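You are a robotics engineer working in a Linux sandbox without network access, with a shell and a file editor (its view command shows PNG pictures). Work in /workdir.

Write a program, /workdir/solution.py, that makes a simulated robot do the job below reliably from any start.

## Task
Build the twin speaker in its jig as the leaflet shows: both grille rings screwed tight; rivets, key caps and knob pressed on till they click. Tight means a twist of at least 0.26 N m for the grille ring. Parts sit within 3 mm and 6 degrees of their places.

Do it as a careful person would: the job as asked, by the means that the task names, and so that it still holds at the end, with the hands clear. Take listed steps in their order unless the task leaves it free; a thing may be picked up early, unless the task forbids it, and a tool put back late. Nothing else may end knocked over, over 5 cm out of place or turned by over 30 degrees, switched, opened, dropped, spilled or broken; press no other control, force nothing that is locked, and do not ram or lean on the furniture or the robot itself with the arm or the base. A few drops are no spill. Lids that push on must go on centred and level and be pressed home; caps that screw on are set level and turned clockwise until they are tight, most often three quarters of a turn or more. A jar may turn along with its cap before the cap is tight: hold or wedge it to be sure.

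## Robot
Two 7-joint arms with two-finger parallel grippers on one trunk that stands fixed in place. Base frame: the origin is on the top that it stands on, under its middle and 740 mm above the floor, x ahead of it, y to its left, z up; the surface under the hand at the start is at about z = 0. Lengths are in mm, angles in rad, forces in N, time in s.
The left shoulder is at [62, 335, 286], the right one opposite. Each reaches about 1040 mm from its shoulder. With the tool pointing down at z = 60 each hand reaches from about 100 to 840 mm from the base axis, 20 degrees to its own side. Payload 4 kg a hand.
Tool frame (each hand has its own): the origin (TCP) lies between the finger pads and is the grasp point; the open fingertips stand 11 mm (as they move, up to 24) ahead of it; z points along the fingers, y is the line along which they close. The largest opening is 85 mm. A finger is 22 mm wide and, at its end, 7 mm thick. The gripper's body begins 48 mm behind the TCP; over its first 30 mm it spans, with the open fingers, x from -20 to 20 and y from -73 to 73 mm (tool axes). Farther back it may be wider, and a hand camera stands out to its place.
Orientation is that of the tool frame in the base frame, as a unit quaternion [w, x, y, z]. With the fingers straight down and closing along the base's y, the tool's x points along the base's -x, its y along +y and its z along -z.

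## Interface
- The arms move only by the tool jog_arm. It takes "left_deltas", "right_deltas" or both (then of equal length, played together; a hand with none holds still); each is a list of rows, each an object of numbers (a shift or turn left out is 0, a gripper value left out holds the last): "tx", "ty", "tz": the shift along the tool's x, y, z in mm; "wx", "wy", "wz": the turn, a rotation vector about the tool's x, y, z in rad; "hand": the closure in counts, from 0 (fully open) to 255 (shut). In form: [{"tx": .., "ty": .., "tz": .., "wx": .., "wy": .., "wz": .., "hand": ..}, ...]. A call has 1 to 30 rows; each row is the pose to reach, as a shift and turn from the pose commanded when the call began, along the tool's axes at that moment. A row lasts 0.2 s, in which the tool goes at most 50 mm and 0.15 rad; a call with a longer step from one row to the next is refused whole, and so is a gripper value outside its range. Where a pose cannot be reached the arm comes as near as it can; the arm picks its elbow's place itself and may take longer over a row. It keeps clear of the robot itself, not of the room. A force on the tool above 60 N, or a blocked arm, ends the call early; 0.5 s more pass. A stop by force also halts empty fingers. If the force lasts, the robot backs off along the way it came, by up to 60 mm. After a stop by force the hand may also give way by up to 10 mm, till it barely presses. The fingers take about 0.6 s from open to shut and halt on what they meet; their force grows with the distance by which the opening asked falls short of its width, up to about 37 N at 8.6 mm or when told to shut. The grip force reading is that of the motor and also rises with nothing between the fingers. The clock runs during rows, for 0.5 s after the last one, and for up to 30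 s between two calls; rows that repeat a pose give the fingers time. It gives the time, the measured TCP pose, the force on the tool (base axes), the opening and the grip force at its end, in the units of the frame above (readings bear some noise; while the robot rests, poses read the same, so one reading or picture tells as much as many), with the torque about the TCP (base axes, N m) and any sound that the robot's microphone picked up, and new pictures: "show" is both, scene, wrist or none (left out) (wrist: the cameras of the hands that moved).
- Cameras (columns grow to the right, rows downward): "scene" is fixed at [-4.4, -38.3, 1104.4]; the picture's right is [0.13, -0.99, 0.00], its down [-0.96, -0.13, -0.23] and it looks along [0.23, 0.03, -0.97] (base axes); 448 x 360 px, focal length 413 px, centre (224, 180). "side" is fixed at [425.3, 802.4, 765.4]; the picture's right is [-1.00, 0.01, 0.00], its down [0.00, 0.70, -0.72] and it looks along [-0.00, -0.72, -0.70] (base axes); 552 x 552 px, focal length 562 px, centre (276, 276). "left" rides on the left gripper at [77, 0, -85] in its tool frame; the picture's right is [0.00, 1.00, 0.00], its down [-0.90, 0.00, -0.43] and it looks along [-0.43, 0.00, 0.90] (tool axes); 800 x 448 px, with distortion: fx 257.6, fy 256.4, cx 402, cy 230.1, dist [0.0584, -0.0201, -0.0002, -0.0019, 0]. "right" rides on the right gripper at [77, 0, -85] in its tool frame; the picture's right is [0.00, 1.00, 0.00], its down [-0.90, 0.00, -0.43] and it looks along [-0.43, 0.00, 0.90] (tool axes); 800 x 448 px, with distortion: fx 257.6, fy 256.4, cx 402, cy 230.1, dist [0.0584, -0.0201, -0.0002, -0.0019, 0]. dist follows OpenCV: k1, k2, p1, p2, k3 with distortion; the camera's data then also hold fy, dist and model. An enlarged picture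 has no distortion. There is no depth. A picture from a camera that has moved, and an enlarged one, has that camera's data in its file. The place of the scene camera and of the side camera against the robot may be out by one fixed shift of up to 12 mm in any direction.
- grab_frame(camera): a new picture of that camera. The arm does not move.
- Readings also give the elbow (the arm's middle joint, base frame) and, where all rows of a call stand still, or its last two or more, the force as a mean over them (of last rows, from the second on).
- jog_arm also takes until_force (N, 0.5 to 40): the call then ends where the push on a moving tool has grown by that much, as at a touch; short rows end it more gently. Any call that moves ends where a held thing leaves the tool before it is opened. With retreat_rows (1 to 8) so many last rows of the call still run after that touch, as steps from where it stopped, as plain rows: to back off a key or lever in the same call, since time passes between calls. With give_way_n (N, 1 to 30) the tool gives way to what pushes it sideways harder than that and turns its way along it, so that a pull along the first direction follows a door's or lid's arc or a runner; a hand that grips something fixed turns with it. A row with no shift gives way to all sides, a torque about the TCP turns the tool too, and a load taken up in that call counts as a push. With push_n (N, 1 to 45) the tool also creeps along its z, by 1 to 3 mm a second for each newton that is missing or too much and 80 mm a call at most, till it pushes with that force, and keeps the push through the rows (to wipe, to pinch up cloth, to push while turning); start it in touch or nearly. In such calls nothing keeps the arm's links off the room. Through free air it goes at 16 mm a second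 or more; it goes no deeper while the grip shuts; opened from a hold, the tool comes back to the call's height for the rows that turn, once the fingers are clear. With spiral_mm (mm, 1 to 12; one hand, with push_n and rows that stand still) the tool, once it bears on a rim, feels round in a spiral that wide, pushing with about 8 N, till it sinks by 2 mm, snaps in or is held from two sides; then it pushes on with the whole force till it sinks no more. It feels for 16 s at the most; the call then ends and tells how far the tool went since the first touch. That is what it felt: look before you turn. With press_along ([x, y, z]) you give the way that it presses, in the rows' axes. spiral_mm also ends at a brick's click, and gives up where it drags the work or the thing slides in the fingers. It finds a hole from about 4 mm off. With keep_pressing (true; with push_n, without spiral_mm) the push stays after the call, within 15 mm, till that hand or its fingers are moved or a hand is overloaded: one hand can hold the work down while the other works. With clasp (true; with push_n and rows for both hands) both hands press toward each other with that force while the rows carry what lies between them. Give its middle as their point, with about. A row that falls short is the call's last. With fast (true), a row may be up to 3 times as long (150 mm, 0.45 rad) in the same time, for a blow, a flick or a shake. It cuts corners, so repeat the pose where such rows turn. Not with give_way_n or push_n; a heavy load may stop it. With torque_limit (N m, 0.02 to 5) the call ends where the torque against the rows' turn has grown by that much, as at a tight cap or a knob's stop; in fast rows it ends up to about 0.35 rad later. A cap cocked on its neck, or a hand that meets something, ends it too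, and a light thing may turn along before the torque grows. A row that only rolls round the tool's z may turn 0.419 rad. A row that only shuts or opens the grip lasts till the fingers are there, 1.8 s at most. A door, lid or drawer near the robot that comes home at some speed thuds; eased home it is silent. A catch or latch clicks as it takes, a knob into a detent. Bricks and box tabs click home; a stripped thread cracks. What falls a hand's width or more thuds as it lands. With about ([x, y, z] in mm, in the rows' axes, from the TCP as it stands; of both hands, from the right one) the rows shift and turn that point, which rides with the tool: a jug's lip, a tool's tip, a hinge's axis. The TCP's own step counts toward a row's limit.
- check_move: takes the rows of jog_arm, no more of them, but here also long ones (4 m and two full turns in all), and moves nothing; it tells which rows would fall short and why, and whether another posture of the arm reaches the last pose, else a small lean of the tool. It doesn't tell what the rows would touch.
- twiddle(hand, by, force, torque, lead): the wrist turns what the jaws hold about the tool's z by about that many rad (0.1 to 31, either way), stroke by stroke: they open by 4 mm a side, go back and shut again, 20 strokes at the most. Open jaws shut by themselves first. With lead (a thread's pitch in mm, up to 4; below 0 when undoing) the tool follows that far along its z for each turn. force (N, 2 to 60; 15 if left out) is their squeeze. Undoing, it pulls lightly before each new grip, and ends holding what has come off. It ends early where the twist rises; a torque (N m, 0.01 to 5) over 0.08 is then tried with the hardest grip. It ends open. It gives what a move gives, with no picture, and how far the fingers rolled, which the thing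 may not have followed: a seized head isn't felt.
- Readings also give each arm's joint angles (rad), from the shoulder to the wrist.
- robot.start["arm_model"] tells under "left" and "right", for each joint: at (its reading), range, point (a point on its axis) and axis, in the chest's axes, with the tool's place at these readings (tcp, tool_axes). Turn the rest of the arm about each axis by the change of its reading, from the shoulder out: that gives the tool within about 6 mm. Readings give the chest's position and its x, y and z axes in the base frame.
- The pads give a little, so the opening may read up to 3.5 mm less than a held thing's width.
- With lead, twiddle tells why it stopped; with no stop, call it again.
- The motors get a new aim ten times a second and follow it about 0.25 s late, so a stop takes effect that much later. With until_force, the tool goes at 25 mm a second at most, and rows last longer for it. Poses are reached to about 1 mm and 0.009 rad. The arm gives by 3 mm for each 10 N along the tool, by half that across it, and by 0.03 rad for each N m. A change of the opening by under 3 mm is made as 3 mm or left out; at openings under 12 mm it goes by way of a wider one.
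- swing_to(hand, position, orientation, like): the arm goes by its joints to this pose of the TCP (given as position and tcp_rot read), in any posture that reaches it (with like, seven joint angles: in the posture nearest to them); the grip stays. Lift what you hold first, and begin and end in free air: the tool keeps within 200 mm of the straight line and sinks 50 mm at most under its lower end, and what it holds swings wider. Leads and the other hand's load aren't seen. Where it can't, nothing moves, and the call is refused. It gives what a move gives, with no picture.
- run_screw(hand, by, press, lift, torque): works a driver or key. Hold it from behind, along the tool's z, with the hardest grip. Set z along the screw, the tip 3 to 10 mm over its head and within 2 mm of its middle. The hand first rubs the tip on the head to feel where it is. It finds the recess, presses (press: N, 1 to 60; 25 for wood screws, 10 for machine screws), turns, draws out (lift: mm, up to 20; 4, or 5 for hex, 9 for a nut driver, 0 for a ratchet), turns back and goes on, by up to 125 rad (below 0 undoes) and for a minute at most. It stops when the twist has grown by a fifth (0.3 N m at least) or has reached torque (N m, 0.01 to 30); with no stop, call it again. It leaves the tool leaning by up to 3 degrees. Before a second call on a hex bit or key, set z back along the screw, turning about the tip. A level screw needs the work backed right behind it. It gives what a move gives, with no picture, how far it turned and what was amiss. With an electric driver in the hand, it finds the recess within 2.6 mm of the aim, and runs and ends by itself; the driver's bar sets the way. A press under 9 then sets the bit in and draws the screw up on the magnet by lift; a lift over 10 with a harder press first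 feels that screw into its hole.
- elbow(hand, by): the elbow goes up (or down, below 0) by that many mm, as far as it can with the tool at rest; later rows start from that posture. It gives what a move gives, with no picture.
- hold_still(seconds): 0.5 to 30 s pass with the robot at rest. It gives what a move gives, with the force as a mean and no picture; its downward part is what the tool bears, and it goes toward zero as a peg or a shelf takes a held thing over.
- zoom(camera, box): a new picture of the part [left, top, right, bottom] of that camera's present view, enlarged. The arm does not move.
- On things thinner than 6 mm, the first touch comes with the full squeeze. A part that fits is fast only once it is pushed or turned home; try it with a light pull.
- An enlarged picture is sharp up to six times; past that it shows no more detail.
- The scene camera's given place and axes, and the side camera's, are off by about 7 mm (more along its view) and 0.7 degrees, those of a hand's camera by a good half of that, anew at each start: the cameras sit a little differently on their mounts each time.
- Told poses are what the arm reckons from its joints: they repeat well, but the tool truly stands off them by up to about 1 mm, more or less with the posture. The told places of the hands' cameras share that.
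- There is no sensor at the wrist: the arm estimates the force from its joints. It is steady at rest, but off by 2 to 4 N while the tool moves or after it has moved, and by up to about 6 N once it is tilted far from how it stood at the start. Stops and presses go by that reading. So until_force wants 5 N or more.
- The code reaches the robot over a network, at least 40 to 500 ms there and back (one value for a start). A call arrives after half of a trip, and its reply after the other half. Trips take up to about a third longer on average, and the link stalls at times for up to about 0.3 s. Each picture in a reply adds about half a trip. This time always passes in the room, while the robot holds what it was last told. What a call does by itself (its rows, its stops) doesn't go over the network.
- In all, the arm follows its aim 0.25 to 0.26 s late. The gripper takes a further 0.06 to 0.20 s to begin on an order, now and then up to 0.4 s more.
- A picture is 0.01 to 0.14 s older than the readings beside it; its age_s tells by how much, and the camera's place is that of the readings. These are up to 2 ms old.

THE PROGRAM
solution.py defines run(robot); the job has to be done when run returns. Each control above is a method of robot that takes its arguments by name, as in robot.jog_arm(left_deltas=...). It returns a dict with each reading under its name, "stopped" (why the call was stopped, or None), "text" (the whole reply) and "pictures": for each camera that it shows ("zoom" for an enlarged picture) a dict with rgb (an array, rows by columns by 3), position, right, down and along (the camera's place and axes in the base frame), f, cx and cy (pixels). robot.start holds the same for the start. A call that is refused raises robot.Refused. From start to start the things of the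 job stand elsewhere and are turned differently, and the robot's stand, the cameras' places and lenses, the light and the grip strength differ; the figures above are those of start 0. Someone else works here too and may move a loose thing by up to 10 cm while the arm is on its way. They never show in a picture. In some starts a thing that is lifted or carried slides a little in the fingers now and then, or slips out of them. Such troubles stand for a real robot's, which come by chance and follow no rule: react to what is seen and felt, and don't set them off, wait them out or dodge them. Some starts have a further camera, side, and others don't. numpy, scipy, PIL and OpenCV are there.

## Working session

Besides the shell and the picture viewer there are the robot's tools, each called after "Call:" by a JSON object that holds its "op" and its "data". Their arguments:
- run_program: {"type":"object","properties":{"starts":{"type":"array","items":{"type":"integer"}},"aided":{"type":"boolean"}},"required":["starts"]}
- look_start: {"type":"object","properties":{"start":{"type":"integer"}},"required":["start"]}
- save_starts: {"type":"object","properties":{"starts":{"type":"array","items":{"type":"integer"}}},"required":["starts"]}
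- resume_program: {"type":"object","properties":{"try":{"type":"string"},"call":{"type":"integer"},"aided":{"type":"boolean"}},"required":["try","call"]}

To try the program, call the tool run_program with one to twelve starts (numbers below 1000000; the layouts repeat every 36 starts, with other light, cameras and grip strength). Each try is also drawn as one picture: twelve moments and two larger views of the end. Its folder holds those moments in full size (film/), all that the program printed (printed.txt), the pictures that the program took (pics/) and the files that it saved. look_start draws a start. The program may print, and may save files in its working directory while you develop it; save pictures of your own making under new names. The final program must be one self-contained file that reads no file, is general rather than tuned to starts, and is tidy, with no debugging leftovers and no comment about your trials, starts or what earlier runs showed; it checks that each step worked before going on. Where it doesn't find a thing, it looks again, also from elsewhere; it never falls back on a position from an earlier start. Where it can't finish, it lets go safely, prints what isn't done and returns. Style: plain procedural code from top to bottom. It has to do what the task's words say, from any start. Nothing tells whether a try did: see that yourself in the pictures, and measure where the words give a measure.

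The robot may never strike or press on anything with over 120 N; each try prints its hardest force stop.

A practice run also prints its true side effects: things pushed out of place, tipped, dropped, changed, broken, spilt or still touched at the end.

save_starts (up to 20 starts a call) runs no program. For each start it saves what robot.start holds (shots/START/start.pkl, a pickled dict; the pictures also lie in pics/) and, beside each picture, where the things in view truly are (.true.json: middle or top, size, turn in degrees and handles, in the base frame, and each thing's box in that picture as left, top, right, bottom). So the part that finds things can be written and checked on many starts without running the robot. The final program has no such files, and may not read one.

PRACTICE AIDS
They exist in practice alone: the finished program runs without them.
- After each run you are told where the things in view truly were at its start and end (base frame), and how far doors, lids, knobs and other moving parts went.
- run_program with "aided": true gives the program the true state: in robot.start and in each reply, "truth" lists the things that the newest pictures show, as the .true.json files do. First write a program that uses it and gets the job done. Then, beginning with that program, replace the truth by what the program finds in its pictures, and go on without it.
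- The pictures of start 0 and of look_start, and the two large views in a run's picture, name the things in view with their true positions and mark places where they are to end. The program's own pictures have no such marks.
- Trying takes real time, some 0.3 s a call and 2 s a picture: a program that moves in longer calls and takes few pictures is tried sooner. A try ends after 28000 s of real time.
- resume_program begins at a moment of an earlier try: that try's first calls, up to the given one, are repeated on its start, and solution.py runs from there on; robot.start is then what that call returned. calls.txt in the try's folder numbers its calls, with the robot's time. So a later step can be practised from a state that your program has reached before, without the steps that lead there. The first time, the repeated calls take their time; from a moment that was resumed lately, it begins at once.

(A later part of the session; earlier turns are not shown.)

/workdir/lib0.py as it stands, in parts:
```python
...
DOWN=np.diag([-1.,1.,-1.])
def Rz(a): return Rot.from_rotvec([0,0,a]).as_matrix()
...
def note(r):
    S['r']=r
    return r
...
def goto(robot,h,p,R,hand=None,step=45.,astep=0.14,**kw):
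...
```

Call:
{"op": "run_program", "data": {"starts": [0]}}

```text
start 0: the program ran to its end; ended at 20 s after 21 calls; force stops 0; side effects: none; picture: runs/008_start0/film.png
truly, at the start (base frame, mm): battery pack middle [297.0, 313.0, 10.0], turned -171.0 degrees; felt pad middle [266.0, 193.0, 8.0], turned -100.0 degrees; felt pad middle [294.0, 420.0, 8.0], turned -179.0 degrees; amplifier board middle [450.0, 133.0, 15.0], turned -14.0 degrees; front panel middle [546.0, 370.0, 7.0], turned 32.0 degrees; speaker driver middle [417.0, -44.0, 17.0], turned -75.0 degrees; speaker driver middle [500.0, -112.0, 17.0], turned -98.0 degrees; grille ring middle [557.0, -287.0, 10.0], turned -39.0 degrees; grille ring middle [406.0, -303.0, 10.0], turned -127.0 degrees; push rivet middle [390.0, -213.0, 12.0], turned -45.0 degrees; push rivet middle [516.0, -182.0, 12.0], turned -54.0 degrees; push rivet middle [567.0, -392.0, 12.0], turned -92.0 degrees; push rivet middle [199.0, -321.0, 12.0], turned 57.0 degrees; red key cap middle [479.0, -234.0, 6.0], turned -27.0 degrees; white key cap middle [503.0, 59.0, 6.0], turned 39.0 degrees; yellow key cap middle [244.0, -188.0, 6.0], turned -67.0 degrees
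truly, at the end (base frame, mm): battery pack middle [297.0, 313.0, 10.0], turned -171.0 degrees; felt pad middle [266.0, 193.0, 8.0], turned -100.0 degrees; felt pad middle [294.0, 420.0, 8.0], turned -179.0 degrees; amplifier board middle [450.0, 133.0, 15.0], turned -14.0 degrees; front panel middle [546.0, 370.0, 7.0], turned 32.0 degrees; speaker driver middle [417.0, -44.0, 17.0], turned -75.0 degrees; speaker driver middle [500.0, -112.0, 17.0], turned -98.0 degrees; grille ring middle [557.0, -287.0, 10.0], turned -39.0 degrees; grille ring middle [406.0, -303.0, 10.0], turned -127.0 degrees; push rivet middle [390.0, -213.0, 12.0], turned -45.0 degrees; push rivet middle [516.0, -182.0, 12.0], turned -54.0 degrees; push rivet middle [567.0, -392.0, 12.0], turned -92.0 degrees; push rivet middle [199.0, -321.0, 12.0], turned 57.0 degrees; red key cap middle [479.0, -234.0, 6.0], turned -27.0 degrees; white key cap middle [503.0, 59.0, 6.0], turned 39.0 degrees; yellow key cap middle [244.0, -188.0, 6.0], turned -67.0 degrees
left [400, 200, 30] ['every row is in reach', 'pictures'] None every row is in reach 0.28
left [160, 317, 30] ['left hand would fall short', 'pictures'] None left hand would fall short: row 1, 2, 3 (row 1: the arm would meet the robot's body; short by 35.0 mm and 0.14 rad; no clear posture reaches the last pose from here) 0.83
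left [400, 0, 250] ['left hand would fall short', 'pictures'] None left hand would fall short: row 2 (row 2: joint 6, 7 at its end (1 is at the shoulder); short by 1.0 mm and 0.803 rad; another posture of the arm reaches the last pose) 0.75
left err [ 0.3 -0.7 -0.4] [-0.     -0.0028 -0.0006] [-0.648, 0.176, 0.283, 1.693, -0.052, 1.279, 2.512] None [-2.4, -0.3, -0.3]
right [160, 317, 30] ['right hand would fall short', 'pictures'] None right hand would fall short: row 1, 2 (row 1: the arm would meet the other arm; short by 16.0 mm and 0.017 rad; no clear posture reaches the last pose from here; it does with the tool turned by [0.052, 0.262, 0.0] rad about the base axes) 0.92
right [200, 250, 30] ['every row is in reach', 'pictures'] None every row is in reach 0.82
right [90, 150, 30] ['every row is in reach', 'pictures'] None every row is in reach 0.49
right [80, -10, 30] ['every row is in reach', 'pictures'] None every row is in reach 0.43
[-0.5  0.6 -0.4] [0.0, 0.001, 1.0, -0.002]
[ 1.1 -0.6  0.1] [0.0, 0.001, 1.0, 0.0]
[-0.1  0.2  0.2] [0.0, -0.004, 1.0, 0.0]
[-0.1  0.3  0. ] [0.0, 0.001, 1.0, 0.0]
[ 0.1 -0.5  0.1] [0.0, 0.001, 1.0, 0.0]
0.3 [400.1, -200.5, 150.1] [0.0, 0.001, 1.0, 0.0]
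0.3 [399.0, -199.7, 150.0] [0.0, 0.001, 1.0, 0.0]
0.3 [399.1, -199.7, 150.0] [0.0, 0.005, 1.0, 0.0]
-0.3 [399.1, -199.7, 150.0] [0.0, 0.005, 1.0, 0.0]
-0.3 [399.1, -199.7, 150.0] [0.0, 0.005, 1.0, 0.0]
-0.3 [400.1, -200.6, 149.9] [0.0, 0.001, 1.0, 0.0]
1 [399.0, -199.6, 150.0] [0.0, 0.005, 1.0, 0.0]
-1 [400.2, -200.8, 150.1] [0.0, 0.0, 1.0, 0.0]
```

```bash
cd /workdir; head -n 22 runs/008_start0/printed.txt
```

```text
left [400, 200, 30] ['every row is in reach', 'pictures'] None every row is in reach 0.28
left [160, 317, 30] ['left hand would fall short', 'pictures'] None left hand would fall short: row 1, 2, 3 (row 1: the arm would meet the robot's body; short by 35.0 mm and 0.14 rad; no clear posture reaches the last pose from here) 0.83
left [400, 0, 250] ['left hand would fall short', 'pictures'] None left hand would fall short: row 2 (row 2: joint 6, 7 at its end (1 is at the shoulder); short by 1.0 mm and 0.803 rad; another posture of the arm reaches the last pose) 0.75
left err [ 0.3 -0.7 -0.4] [-0.     -0.0028 -0.0006] [-0.648, 0.176, 0.283, 1.693, -0.052, 1.279, 2.512] None [-2.4, -0.3, -0.3]
right [160, 317, 30] ['right hand would fall short', 'pictures'] None right hand would fall short: row 1, 2 (row 1: the arm would meet the other arm; short by 16.0 mm and 0.017 rad; no clear posture reaches the last pose from here; it does with the tool turned by [0.052, 0.262, 0.0] rad about the base axes) 0.92
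right [200, 250, 30] ['every row is in reach', 'pictures'] None every row is in reach 0.82
right [90, 150, 30] ['every row is in reach', 'pictures'] None every row is in reach 0.49
right [80, -10, 30] ['every row is in reach', 'pictures'] None every row is in reach 0.43
[-0.5  0.6 -0.4] [0.0, 0.001, 1.0, -0.002]
[ 1.1 -0.6  0.1] [0.0, 0.001, 1.0, 0.0]
[-0.1  0.2  0.2] [0.0, -0.004, 1.0, 0.0]
[-0.1  0.3  0. ] [0.0, 0.001, 1.0, 0.0]
[ 0.1 -0.5  0.1] [0.0, 0.001, 1.0, 0.0]
0.3 [400.1, -200.5, 150.1] [0.0, 0.001, 1.0, 0.0]
0.3 [399.0, -199.7, 150.0] [0.0, 0.001, 1.0, 0.0]
0.3 [399.1, -199.7, 150.0] [0.0, 0.005, 1.0, 0.0]
-0.3 [399.1, -199.7, 150.0] [0.0, 0.005, 1.0, 0.0]
-0.3 [399.1, -199.7, 150.0] [0.0, 0.005, 1.0, 0.0]
-0.3 [400.1, -200.6, 149.9] [0.0, 0.001, 1.0, 0.0]
1 [399.0, -199.6, 150.0] [0.0, 0.005, 1.0, 0.0]
-1 [400.2, -200.8, 150.1] [0.0, 0.0, 1.0, 0.0]
```

View /workdir/v/a.png

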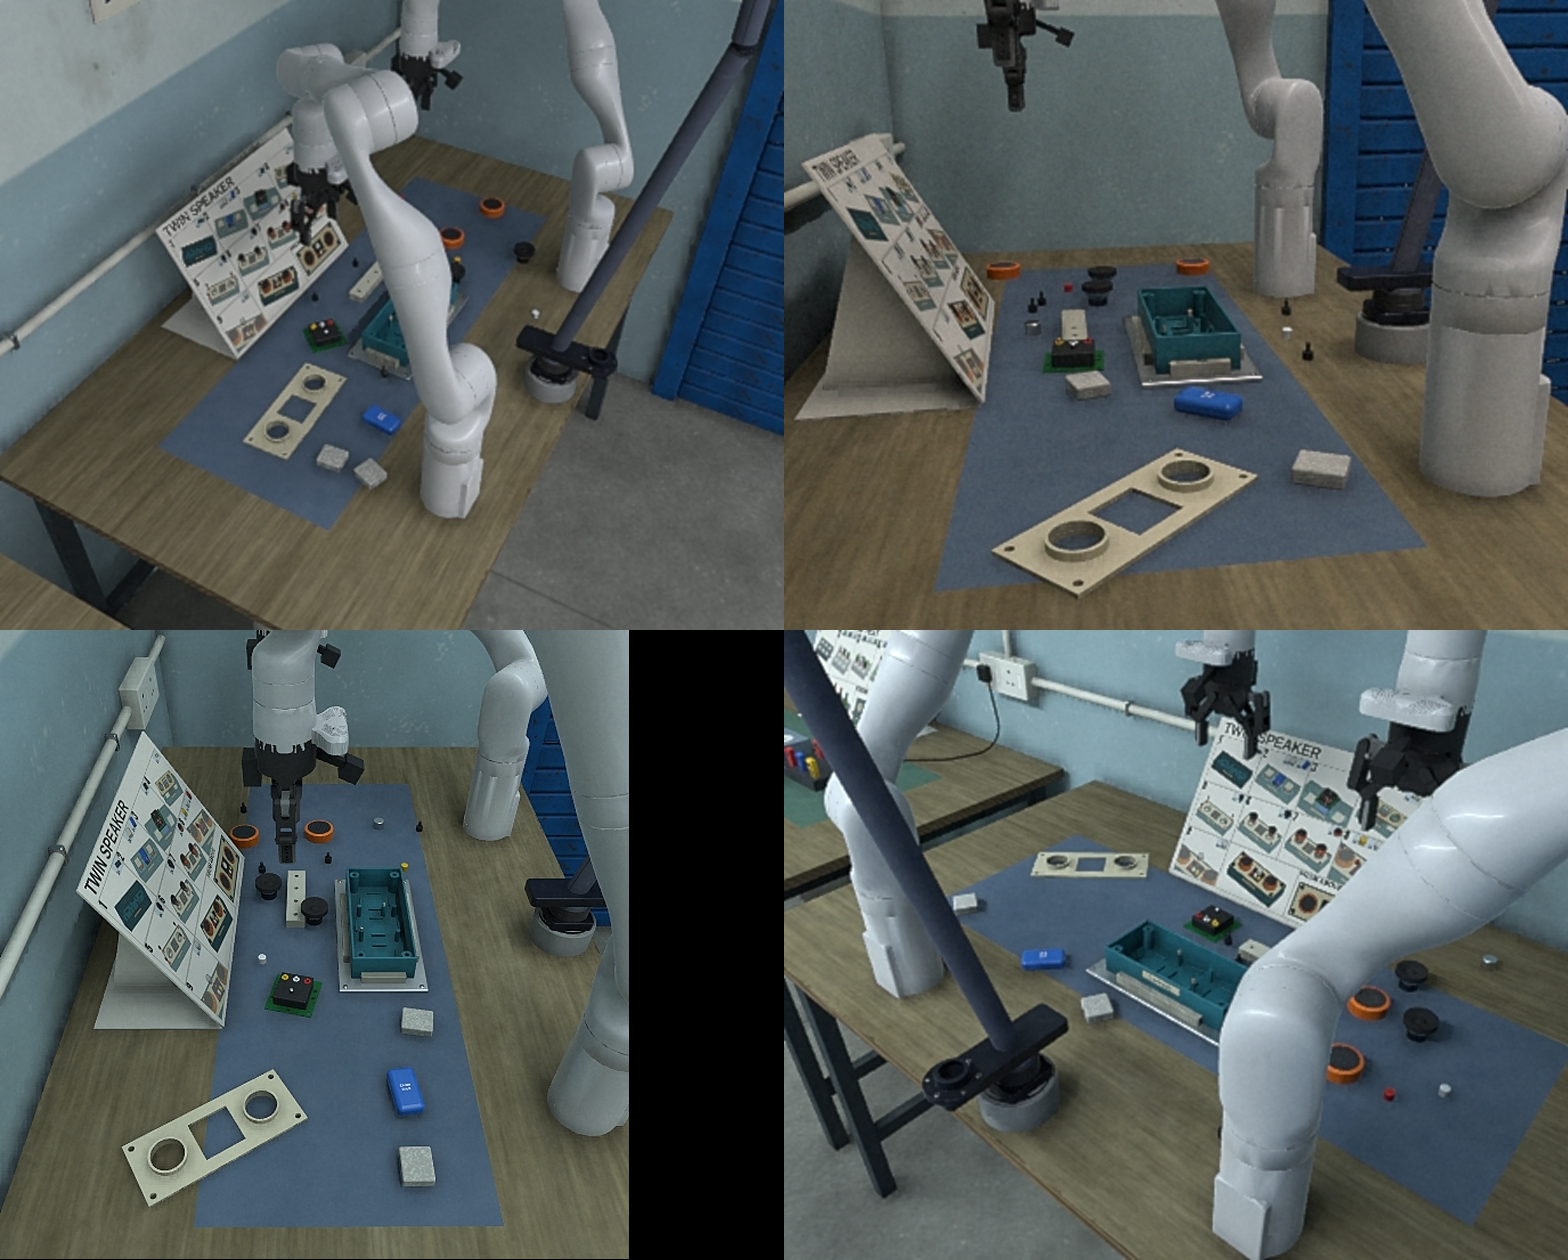

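```bash
cd /workdir; cat lib0.py > solution.py; cat >> solution.py <<'E'
def run(robot):
    note(robot.start)
    f=open('log.txt','w')
    goto(robot,'right',[400,-200,150],Rz(-.5)@DOWN)
    def step(row,n,**kw):
        for i in range(n):
            r=note(robot.jog_arm(right_deltas=row if isinstance(row,list) else [row],**kw)); print(row if i==0 else '',r['right_position'],r['right_tcp_rot'],[int(round(1000*a)) for a in r['right_joint angles']],file=f)
    step({'tx':.2},14); step({'tx':-.2},8); step({'tz':.2},9); step({'wz':.002},9)
    step({'tx':3.3},3); step([{'tx':3.},{'tx':.3}],4)
    step({'tx':.25},6,until_force=10)
    f.close()
E
```

```text
(no output)
```

Call:
{"op": "run_program", "data": {"starts": [1]}}

```text
start 1: the program ran to its end; ended at 44 s after 54 calls; force stops 0; side effects: none; picture: runs/009_start1/film.png
truly, at the start (base frame, mm): battery pack middle [270.0, 404.0, 10.0], turned 23.0 degrees; felt pad middle [145.0, 435.0, 8.0], turned -80.0 degrees; felt pad middle [254.0, 495.0, 8.0], turned -42.0 degrees; amplifier board middle [481.0, 166.0, 15.0], turned -123.0 degrees; front panel middle [469.0, 361.0, 7.0], turned 113.0 degrees; speaker driver middle [420.0, -124.0, 17.0], turned 132.0 degrees; speaker driver middle [508.0, -77.0, 17.0], turned 157.0 degrees; grille ring middle [281.0, -173.0, 10.0], turned 26.0 degrees; grille ring middle [388.0, -228.0, 10.0], turned 34.0 degrees; push rivet middle [191.0, 106.0, 12.0], turned -42.0 degrees; push rivet middle [218.0, 194.0, 12.0], turned -22.0 degrees; push rivet middle [424.0, -354.0, 12.0], turned 85.0 degrees; push rivet middle [385.0, -79.0, 12.0], turned -98.0 degrees; red key cap middle [163.0, -3.0, 6.0], turned 44.0 degrees; white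 key cap middle [348.0, -330.0, 6.0], turned -121.0 degrees; yellow key cap middle [428.0, -321.0, 6.0], turned 122.0 degrees
truly, at the end (base frame, mm): battery pack middle [270.0, 404.0, 10.0], turned 23.0 degrees; felt pad middle [145.0, 435.0, 8.0], turned -80.0 degrees; felt pad middle [254.0, 495.0, 8.0], turned -42.0 degrees; amplifier board middle [481.0, 166.0, 15.0], turned -123.0 degrees; front panel middle [469.0, 361.0, 7.0], turned 113.0 degrees; speaker driver middle [420.0, -124.0, 17.0], turned 132.0 degrees; speaker driver middle [508.0, -77.0, 17.0], turned 157.0 degrees; grille ring middle [281.0, -173.0, 10.0], turned 26.0 degrees; grille ring middle [388.0, -228.0, 10.0], turned 34.0 degrees; push rivet middle [191.0, 106.0, 12.0], turned -42.0 degrees; push rivet middle [218.0, 194.0, 12.0], turned -22.0 degrees; push rivet middle [424.0, -354.0, 12.0], turned 85.0 degrees; push rivet middle [385.0, -79.0, 12.0], turned -98.0 degrees; red key cap middle [163.0, -3.0, 6.0], turned 44.0 degrees; white key cap middle [348.0, -330.0, 6.0], turned -121.0 degrees; yellow key cap middle [428.0, -321.0, 6.0], turned 122.0 degrees
```

```bash
cd /workdir; cat runs/009_start1/log.txt | tr -d ',[]'
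```

```text
{'tx': 0.2} 399.6 -200.3 149.8 0.0 0.247 0.969 0.001 7 386 -461 2004 234 801 2040
 399.6 -200.3 149.8 0.0 0.247 0.969 0.001 7 386 -461 2004 234 801 2040
 399.6 -200.3 149.8 0.0 0.247 0.969 0.001 7 386 -461 2004 234 801 2040
 399.6 -200.3 149.8 0.0 0.247 0.969 0.001 7 386 -461 2004 234 801 2040
 399.6 -200.3 149.8 0.0 0.247 0.969 0.001 7 386 -461 2004 234 801 2040
 398.3 -199.4 149.7 0.0 0.247 0.969 0.001 10 386 -461 2005 234 799 2037
 398.4 -199.5 149.8 0.0 0.247 0.969 0.001 10 386 -461 2005 234 799 2037
 398.3 -199.4 149.8 0.0 0.247 0.969 0.001 10 386 -461 2005 234 799 2037
 398.3 -199.5 149.8 0.0 0.247 0.969 0.001 10 386 -461 2005 234 799 2037
 398.3 -199.5 149.8 0.0 0.247 0.969 0.001 10 386 -461 2005 234 799 2037
 398.3 -199.4 149.8 0.0 0.247 0.969 0.001 10 386 -461 2005 234 799 2037
 398.3 -199.5 149.8 0.0 0.247 0.969 0.001 10 386 -461 2005 234 799 2037
 397.2 -198.3 149.6 0.0 0.247 0.969 0.001 12 384 -463 2009 234 799 2033
 397.8 -199.1 150.3 0.0 0.247 0.969 0.001 10 382 -463 2005 232 801 2037
{'tx': -0.2} 397.8 -199.1 150.3 0.0 0.247 0.969 0.001 10 382 -463 2005 232 801 2037
 397.8 -199.1 150.3 0.0 0.247 0.969 0.001 10 382 -463 2005 232 801 2037
 397.8 -199.1 150.3 0.0 0.247 0.969 0.001 10 382 -463 2005 232 801 2037
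 397.8 -199.1 150.3 0.0 0.247 0.969 0.001 10 382 -463 2005 232 801 2037
 397.8 -199.1 150.3 0.0 0.247 0.969 0.001 10 382 -463 2005 232 801 2037
 397.8 -199.1 150.3 0.0 0.247 0.969 0.001 10 382 -463 2005 232 801 2037
 399.1 -199.9 150.4 0.0 0.247 0.969 0.001 7 384 -463 2004 232 803 2040
 399.1 -199.8 150.3 0.0 0.247 0.969 0.001 7 384 -463 2004 232 803 2040
{'tz': 0.2} 399.1 -199.8 150.4 0.0 0.247 0.969 0.001 7 384 -463 2004 232 803 2040
 398.9 -200.1 149.4 0.0 0.247 0.969 0.001 9 386 -461 2005 234 799 2039
 399.0 -200.1 149.5 0.0 0.247 0.969 0.001 9 386 -461 2005 234 799 2039
 399.0 -200.1 149.4 0.0 0.247 0.969 0.001 9 386 -461 2005 234 799 2039
 399.0 -200.1 149.5 0.0 0.247 0.969 0.001 9 386 -461 2005 234 799 2039
 399.0 -200.1 149.4 0.0 0.247 0.969 0.001 9 386 -461 2005 234 799 2039
 398.9 -199.8 148.3 0.0 0.247 0.969 0.001 9 387 -461 2007 236 796 2037
 399.0 -199.8 148.4 0.0 0.247 0.969 0.001 9 387 -461 2007 236 796 2037
 399.0 -199.8 148.4 0.0 0.247 0.969 0.001 9 387 -461 2007 236 796 2037
{'wz': 0.002} 399.0 -199.8 148.4 0.0 0.247 0.969 0.001 9 387 -461 2007 236 796 2037
 399.0 -199.8 148.4 0.0 0.247 0.969 0.001 9 387 -461 2007 236 796 2037
 399.0 -199.8 148.4 0.0 0.251 0.968 0.001 10 387 -459 2007 234 796 2030
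 399.0 -199.8 148.4 0.0 0.251 0.968 0.001 10 387 -459 2007 236 796 2030
 399.0 -199.8 148.4 0.0 0.251 0.968 0.001 10 387 -459 2007 236 796 2030
 399.0 -199.8 148.4 0.0 0.251 0.968 0.001 10 387 -459 2007 236 796 2030
 399.0 -199.8 148.3 0.0 0.255 0.967 0.001 12 387 -456 2007 234 796 2023
 399.0 -199.8 148.4 0.0 0.255 0.967 0.001 12 387 -456 2007 234 796 2023
 399.0 -199.8 148.4 0.0 0.255 0.967 0.001 12 387 -456 2007 234 796 2023
{'tx': 3.3} 396.0 -197.7 148.1 0.0 0.255 0.967 0.001 19 384 -457 2014 234 792 2014
 393.7 -195.8 148.2 0.0 0.255 0.967 0.001 24 380 -459 2018 234 791 2007
 390.2 -193.9 148.1 0.0 0.255 0.967 0.001 30 377 -461 2026 232 787 1998
{'tx': 3.0} {'tx': 0.3} 390.0 -194.3 148.3 0.0 0.256 0.967 0.001 28 377 -463 2026 232 787 2000
 390.0 -194.2 148.2 0.0 0.256 0.967 0.001 28 377 -463 2026 232 787 1998
 389.4 -194.2 148.3 0.0 0.256 0.967 0.001 28 375 -463 2026 232 787 1998
 389.3 -194.0 148.6 0.0 0.256 0.967 0.001 28 375 -464 2028 232 787 1998
{'tx': 0.25} 389.2 -194.0 148.4 0.0 0.256 0.967 0.001 28 375 -463 2028 232 787 1998
 389.2 -194.0 148.4 0.0 0.256 0.967 0.001 28 375 -463 2028 232 787 1998
 389.2 -194.0 148.4 0.0 0.256 0.967 0.001 28 375 -463 2028 232 787 1998
 388.7 -193.6 148.4 0.0 0.255 0.967 0.001 30 374 -464 2030 232 785 1995
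 388.7 -193.7 148.2 0.0 0.255 0.967 0.001 30 375 -464 2030 232 785 1997
 388.7 -193.7 148.2 0.0 0.255 0.967 0.001 30 375 -464 2030 232 785 1997
```

```bash
cd /workdir && ls -la && cat src/a_core.py
```

```text
total 124
drwxr-xr-x  8 agent agent 4096 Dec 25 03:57 .
drwxr-xr-x 22 root  root  4096 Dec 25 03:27 ..
-rw-r--r--  1 agent agent 4600 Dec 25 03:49 ba.py
-rw-r--r--  1 agent agent 1076 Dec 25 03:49 ba0.pkl
-rw-r--r--  1 agent agent 1110 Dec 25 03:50 ba1.pkl
-rw-r--r--  1 agent agent 1676 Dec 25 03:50 ba2.py
-rw-r--r--  1 agent agent 1462 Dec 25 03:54 ba3.py
-rw-r--r--  1 agent agent 1110 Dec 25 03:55 ba4.pkl
-rw-r--r--  1 agent agent 1500 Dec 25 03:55 ba4.py
-rw-r--r--  1 agent agent 3406 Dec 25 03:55 ba5.py
-rw-r--r--  1 agent agent 1110 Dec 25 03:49 ba_cam.pkl
-rw-r--r--  1 agent agent 1110 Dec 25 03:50 ba_tool.pkl
-rw-r--r--  1 agent agent 1600 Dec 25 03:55 dev.py
-rw-r--r--  1 agent agent 3735 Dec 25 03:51 lib0.py
-rw-r--r--  1 agent agent  508 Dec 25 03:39 mont.py
-rw-r--r--  1 agent agent 1477 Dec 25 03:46 ortho.py
drwxr-xr-x  2 agent agent 4096 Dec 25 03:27 pics
drwxr-xr-x  9 agent agent 4096 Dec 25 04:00 runs
drwxr-xr-x 38 agent agent 4096 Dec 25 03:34 shots
-rw-r--r--  1 agent agent 4313 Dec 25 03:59 solution.py
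drwxr-xr-x  2 agent agent 4096 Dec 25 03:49 src
drwxr-xr-x  3 agent agent 4096 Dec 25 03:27 start0
-rw-r--r--  1 agent agent  943 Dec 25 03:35 stats.py
-rw-r--r--  1 agent agent  496 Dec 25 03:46 t1.py
-rw-r--r--  1 agent agent 1851 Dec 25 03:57 t2.py
-rw-r--r--  1 agent agent 1128 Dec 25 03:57 t3.py
-rw-r--r--  1 agent agent 2446 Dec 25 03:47 tri.py
drwxr-xr-x  2 agent agent 4096 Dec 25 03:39 v
import cv2
import numpy as np
from scipy.optimize import least_squares
from scipy.spatial import ConvexHull
from scipy.spatial.transform import Rotation

# ---------------------------------------------------------------- poses
# A pose is a 4 x 4 matrix; lengths are in mm.

X, Y, Z = np.eye(3)


def pose_of(rotation=None, position=(0, 0, 0)):
    pose = np.eye(4)
    if rotation is not None:
        pose[:3, :3] = rotation
    pose[:3, 3] = position
    return pose


def shift(x, y, z):
    return pose_of(None, (x, y, z))


def turn(vector):
    return pose_of(Rotation.from_rotvec(vector).as_matrix())


def flat_pose(x, y, z, yaw):
    return shift(x, y, z) @ turn(Z * yaw)


def inverse(pose):
    return pose_of(pose[:3, :3].T, -pose[:3, :3].T @ pose[:3, 3])


def apply(pose, points):
    return np.asarray(points, float) @ pose[:3, :3].T + pose[:3, 3]


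def rotvec(pose):
    return Rotation.from_matrix(pose[:3, :3]).as_rotvec()


def yaw_of(pose):
    return np.arctan2(pose[1, 0], pose[0, 0])


def wrap(angle, period=2 * np.pi):
    return (angle + period / 2) % period - period / 2


def unit(vector):
    return vector / np.maximum(np.linalg.norm(vector, axis=-1, keepdims=True), 1e-9)


def nudged(pose, twist):
    """The pose shifted and turned along its own axes."""
    return pose @ shift(*twist[:3]) @ turn(twist[3:])


# ---------------------------------------------------------------- shapes
# A shape is a set of convex solids, with outlines drawn on them.

def circle(radius, z, x=0.0, y=0.0, count=40):
    angles = np.arange(count) * 2 * np.pi / count
    return np.stack([x + radius * np.cos(angles), y + radius * np.sin(angles), np.full(count, float(z))], 1)


def rectangle(half_x, half_y, z, x=0.0, y=0.0):
    return np.array([[x + half_x * i, y + half_y * j, z] for i, j in ((1, 1), (-1, 1), (-1, -1), (1, -1))], float)


def lathe(profile, x=0.0, y=0.0, count=40):
    return np.vstack([circle(radius, z, x, y, count) for radius, z in profile])


def block(half_x, half_y, bottom, top, x=0.0, y=0.0):
    return np.vstack([rectangle(half_x, half_y, bottom, x, y), rectangle(half_x, half_y, top, x, y)])


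def rounded_block(half_x, half_y, bottom, top, radius):
    ball = np.vstack([circle(np.cos(a), np.sin(a), count=12) for a in np.linspace(-1.45, 1.45, 7)]) * radius
    corners = block(half_x - radius, half_y - radius, bottom + radius, top - radius)
    middle = corners.mean(0)
    return np.vstack([c + ball[np.all(ball * (c - middle) > -1e-6, 1)] for c in corners])


def shape_of(solids, loops=(), lines=()):
    """Solids are point sets, loops closed outlines, lines single edges."""
    points, bodies, edges, first = [], [], [], 0
    for cloud in solids:
        planes = np.unique(np.round(ConvexHull(cloud).equations, 4), axis=0)
        bodies.append((first + np.arange(len(cloud)), planes))
        points.append(cloud)
        first += len(cloud)
    for outline, closed in [(loop, True) for loop in loops] + [(line, False) for line in lines]:
        index = first + np.arange(len(outline))
        pairs = np.stack([index, np.roll(index, -1)], 1)
        edges.append(pairs if closed else pairs[:-1])
        points.append(np.asarray(outline, float))
        first += len(outline)
    return {"points": np.vstack(points), "bodies": bodies, "edges": edges}


# ---------------------------------------------------------------- pictures

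def project(view, points):
    local = apply(inverse(view["pose"]), points)
    depth = np.maximum(local[..., 2], 1.0)
    x, y = local[..., 0] / depth, local[..., 1] / depth
    if view["dist"] is not None:
        k1, k2, p1, p2, _ = view["dist"]
        r2 = np.minimum(x * x + y * y, 4.0)
        gain = 1 + k1 * r2 + k2 * r2 * r2
        x, y = x * gain + 2 * p1 * x * y + p2 * (r2 + 2 * x * x), y * gain + p1 * (r2 + 2 * y * y) + 2 * p2 * x * y
    return np.stack([view["cx"] + view["f"] * x, view["cy"] + view["fy"] * y], -1)


def sample(image, pixels):
    grid = np.asarray(pixels, np.float32)
    flat = grid.reshape(-1, 2)
    padded = np.vstack([flat, np.zeros((-len(flat) % 256, 2), np.float32)]).reshape(-1, 256, 2)
    values = cv2.remap(image, padded, None, cv2.INTER_LINEAR, borderMode=cv2.BORDER_REPLICATE)
    return values.reshape((-1,) + image.shape[2:])[:len(flat)].reshape(grid.shape[:-1] + image.shape[2:])


def in_picture(view, pixels, margin=3):
    height, width = view["rgb"].shape[:2]
    return np.all((pixels > margin) & (pixels < [width - 1 - margin, height - 1 - margin]), -1)


def gradients(view):
    """Colour gradients in units of the picture's grain."""
    if "gradients" not in view:
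        image = cv2.GaussianBlur(np.sqrt(view["rgb"].astype(np.float32) + 8), (0, 0), 1.2)
        across, down = cv2.Sobel(image, cv2.CV_32F, 1, 0), cv2.Sobel(image, cv2.CV_32F, 0, 1)
        grain = max(np.percentile(np.sqrt((across ** 2 + down ** 2).sum(2)), 40), 0.06)
        view["gradients"] = across / grain, down / grain
    return view["gradients"]


def edge_strength(across, down, normals):
    """How clearly, from 0 to 1, an edge with these normals shows."""
    nx, ny = normals[..., :1], normals[..., 1:]
    square = ((across * nx + down * ny) ** 2).sum(-1) - 2 * ((across * ny - down * nx) ** 2).sum(-1)
    return np.sqrt(np.maximum(square, 0))


def hidden(shape, points, eye, slack=0.25):
    """Which points (in the shape's frame) lie behind one of its solids, seen from the eye."""
    covered = np.zeros(len(points), bool)
    rays = eye - points
    squares = (rays ** 2).sum(1)
    for index, planes in shape["bodies"]:
        cloud = shape["points"][index]
        middle = (cloud.min(0) + cloud.max(0)) / 2
        reach = np.linalg.norm(cloud - middle, axis=1).max() + max(-slack, 0)
        along = np.clip(((middle - points) * rays).sum(1) / squares, 0, 1)
        near = np.flatnonzero(~covered & (np.linalg.norm(points + along[:, None] * rays - middle, axis=1) < reach))
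        if len(near):
            outside = points[near] @ planes[:, :3].T + planes[:, 3] + slack
            rate = rays[near] @ planes[:, :3].T
            rate[np.abs(rate) < 1e-9] = 1e-9
            crossing = -outside / rate
            enter = np.where(rate < 0, crossing, 0).max(1)
            leave = np.where(rate > 0, crossing, 1).min(1)
            covered[near] = np.maximum(enter, 0) < leave
    return covered


def uncovered(view, points, covers, slack=-1.0):
    """Which points (base frame) show in the picture, past the given (shape, pose) pairs."""
    seen = in_picture(view, project(view, points)) & (apply(inverse(view["pose"]), points)[:, 2] > 20)
    for shape, pose in covers:
        back = inverse(pose)
        seen[seen] = ~hidden(shape, apply(back, points[seen]), apply(back, view["pose"][:3, 3]), slack)
    return seen


def edge_points(shape, pose, view, count=500):
    """Evenly spread points on the edges of a shape that show, with their normals in the picture."""
    pixels = project(view, apply(pose, shape["points"]))
    edges = list(shape["edges"])
    for index, _ in shape["bodies"]:
        rim = index[cv2.convexHull(pixels[index].astype(np.float32), returnPoints=False)[:, 0]]
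        edges.append(np.stack([rim, np.roll(rim, -1)], 1))
    edges = np.vstack(edges)
    steps = pixels[edges[:, 1]] - pixels[edges[:, 0]]
    lengths = np.linalg.norm(steps, axis=1) + 1e-9
    ends = np.cumsum(lengths)
    marks = np.arange(0.5, ends[-1], max(ends[-1] / count, 1.5))
    which = np.searchsorted(ends, marks)
    share = (1 - (ends[which] - marks) / lengths[which])[:, None]
    points = shape["points"][edges[which, 0]] * (1 - share) + shape["points"][edges[which, 1]] * share
    normals = steps[which, ::-1] * [1, -1] / lengths[which, None]
    keep = uncovered(view, apply(pose, points), view["covers"])
    keep[keep] = ~hidden(shape, points[keep], apply(inverse(pose), view["pose"][:3, 3]))
    return points[keep], normals[keep], (edges[which][keep], share[keep])


def nearest_edges(view, pixels, normals, reach):
    """For each point the offset along its normal to the likeliest edge, and that edge's clearness."""
    offsets = np.arange(-np.ceil(reach) - 1, np.ceil(reach) + 1.1, 0.5)
    grid = pixels[:, None] + offsets[None, :, None] * normals[:, None]
    strength = edge_strength(*(sample(g, grid) for g in gradients(view)), normals[:, None])
    left, middle, right = strength[:, :-2], strength[:, 1:-1], strength[:, 2:]
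    clear = np.clip((middle - 1.5) / (middle + 3), 0, 1) * ((middle >= left) & (middle > right))
    best = np.argmax(clear * np.exp(-(offsets[1:-1] / reach) ** 2), 1)
    rows = np.arange(len(best))
    a, b, c = left[rows, best], middle[rows, best], right[rows, best]
    return offsets[1:-1][best] + 0.25 * np.clip((a - c) / np.minimum(a - 2 * b + c, -1e-6), -1, 1), clear[rows, best]


def refine(shape, pose, views, freedom, reaches=(6, 4, 3, 2, 2), count=600):
    """Fit a shape's edges to the pictures. freedom holds the likely error along and about each of its
    axes, 0 for a fixed one. Returns the pose and the share of its edges that were found."""
    free = np.flatnonzero(freedom)
    scale = np.asarray(freedom, float)[free]
    twist = np.zeros(6)
    found = 0.0
    for reach in reaches:
        current = nudged(pose, twist)
        rows, gaps, weights = [], [], []
        for view in views:
            points, normals, _ = edge_points(shape, current, view, count)
            if len(points) < 8:
                continue
            pixels = project(view, apply(current, points))
            gap, clear = nearest_edges(view, pixels, normals, reach)
            moved = [project(view, apply(nudged(pose, twist + 1e-3 * np.eye(6)[k]), points)) for k in free]
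            rows.append(np.stack([((m - pixels) * normals).sum(1) * 1e3 for m in moved], 1) * scale)
            gaps.append(gap)
            weights.append(clear)
        if not rows:
            return pose, 0.0
        rows, gaps, clear = np.vstack(rows), np.concatenate(gaps), np.concatenate(weights)
        step = np.zeros(len(free))
        for _ in range(4):
            weight = 0.1 * clear / (1 + ((gaps - rows @ step) / (0.4 * reach)) ** 2) ** 2
            step = np.linalg.solve(rows.T @ (rows * weight[:, None]) + np.eye(len(free)),
                                   rows.T @ (gaps * weight) - twist[free] / scale)
        twist[free] += step * scale
        found = np.mean((np.abs(gaps - rows @ step) < 2.0) & (clear > 0.15))
    return nudged(pose, twist), found


def edge_maps(view, blur):
    """Pictures of thin edges, one for each of 12 directions, widened by blur pixels."""
    if "ridges" not in view:
        across, down = gradients(view)
        xx, yy, xy = (across ** 2).sum(2), (down ** 2).sum(2), (across * down).sum(2)
        angle = 0.5 * np.arctan2(2 * xy, xx - yy)
        size = np.sqrt(np.sqrt((xx - yy) ** 2 + 4 * xy ** 2))
        grid = np.stack(np.meshgrid(np.arange(size.shape[1]), np.arange(size.shape[0])), -1).astype(np.float32)
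        normal = np.stack([np.cos(angle), np.sin(angle)], -1)
        ahead, behind = (cv2.remap(size, grid + side * normal, None, cv2.INTER_LINEAR) for side in (1, -1))
        view["ridges"] = np.clip((size - 2) / (size + 3), 0, 1) * ((size >= ahead) & (size >= behind)), angle
    blur = int(max(1, round(blur)))
    if ("maps", blur) not in view:
        ridges, angle = view["ridges"]
        kernel = cv2.getStructuringElement(cv2.MORPH_ELLIPSE, (2 * blur + 1, 2 * blur + 1))
        view["maps", blur] = np.stack([
            cv2.GaussianBlur(cv2.dilate(ridges * (np.abs(wrap(angle - k * np.pi / 12, np.pi)) < 0.27), kernel), (0, 0), 0.6 * blur)
            for k in range(12)])
    return view["maps", blur]


def search(shape, poses, view, span, step, axes=(X, Y)):
    """Slide each pose along two axes, by up to span, to where the shape's edges fit best."""
    line = np.arange(-span, span + step / 2, step)
    grid = np.stack(np.meshgrid(line, line), -1).reshape(-1, 2)
    height, width = view["rgb"].shape[:2]
    best = (0.0, poses[0])
    for pose in poses:
        points, normals, _ = edge_points(shape, pose, view, 350)
        if len(points) < 8:
            continue
        points = apply(pose, points)
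        pixels = project(view, points)
        slopes = np.stack([project(view, points + axis) - pixels for axis in axes], 1)
        maps = edge_maps(view, 0.6 * step * np.median(np.linalg.norm(slopes, axis=2).max(1)))
        spots = np.rint(pixels + np.einsum("gk,nkc->gnc", grid, slopes)).astype(int)
        kinds = np.rint(np.arctan2(normals[:, 1], normals[:, 0]) * 12 / np.pi).astype(int) % 12
        scores = maps[kinds, np.clip(spots[..., 1], 0, height - 1), np.clip(spots[..., 0], 0, width - 1)].mean(1)
        if scores.max() > best[0]:
            best = (scores.max(), shift(*(grid[scores.argmax()] @ np.array(axes))) @ pose)
    return best[1]
```

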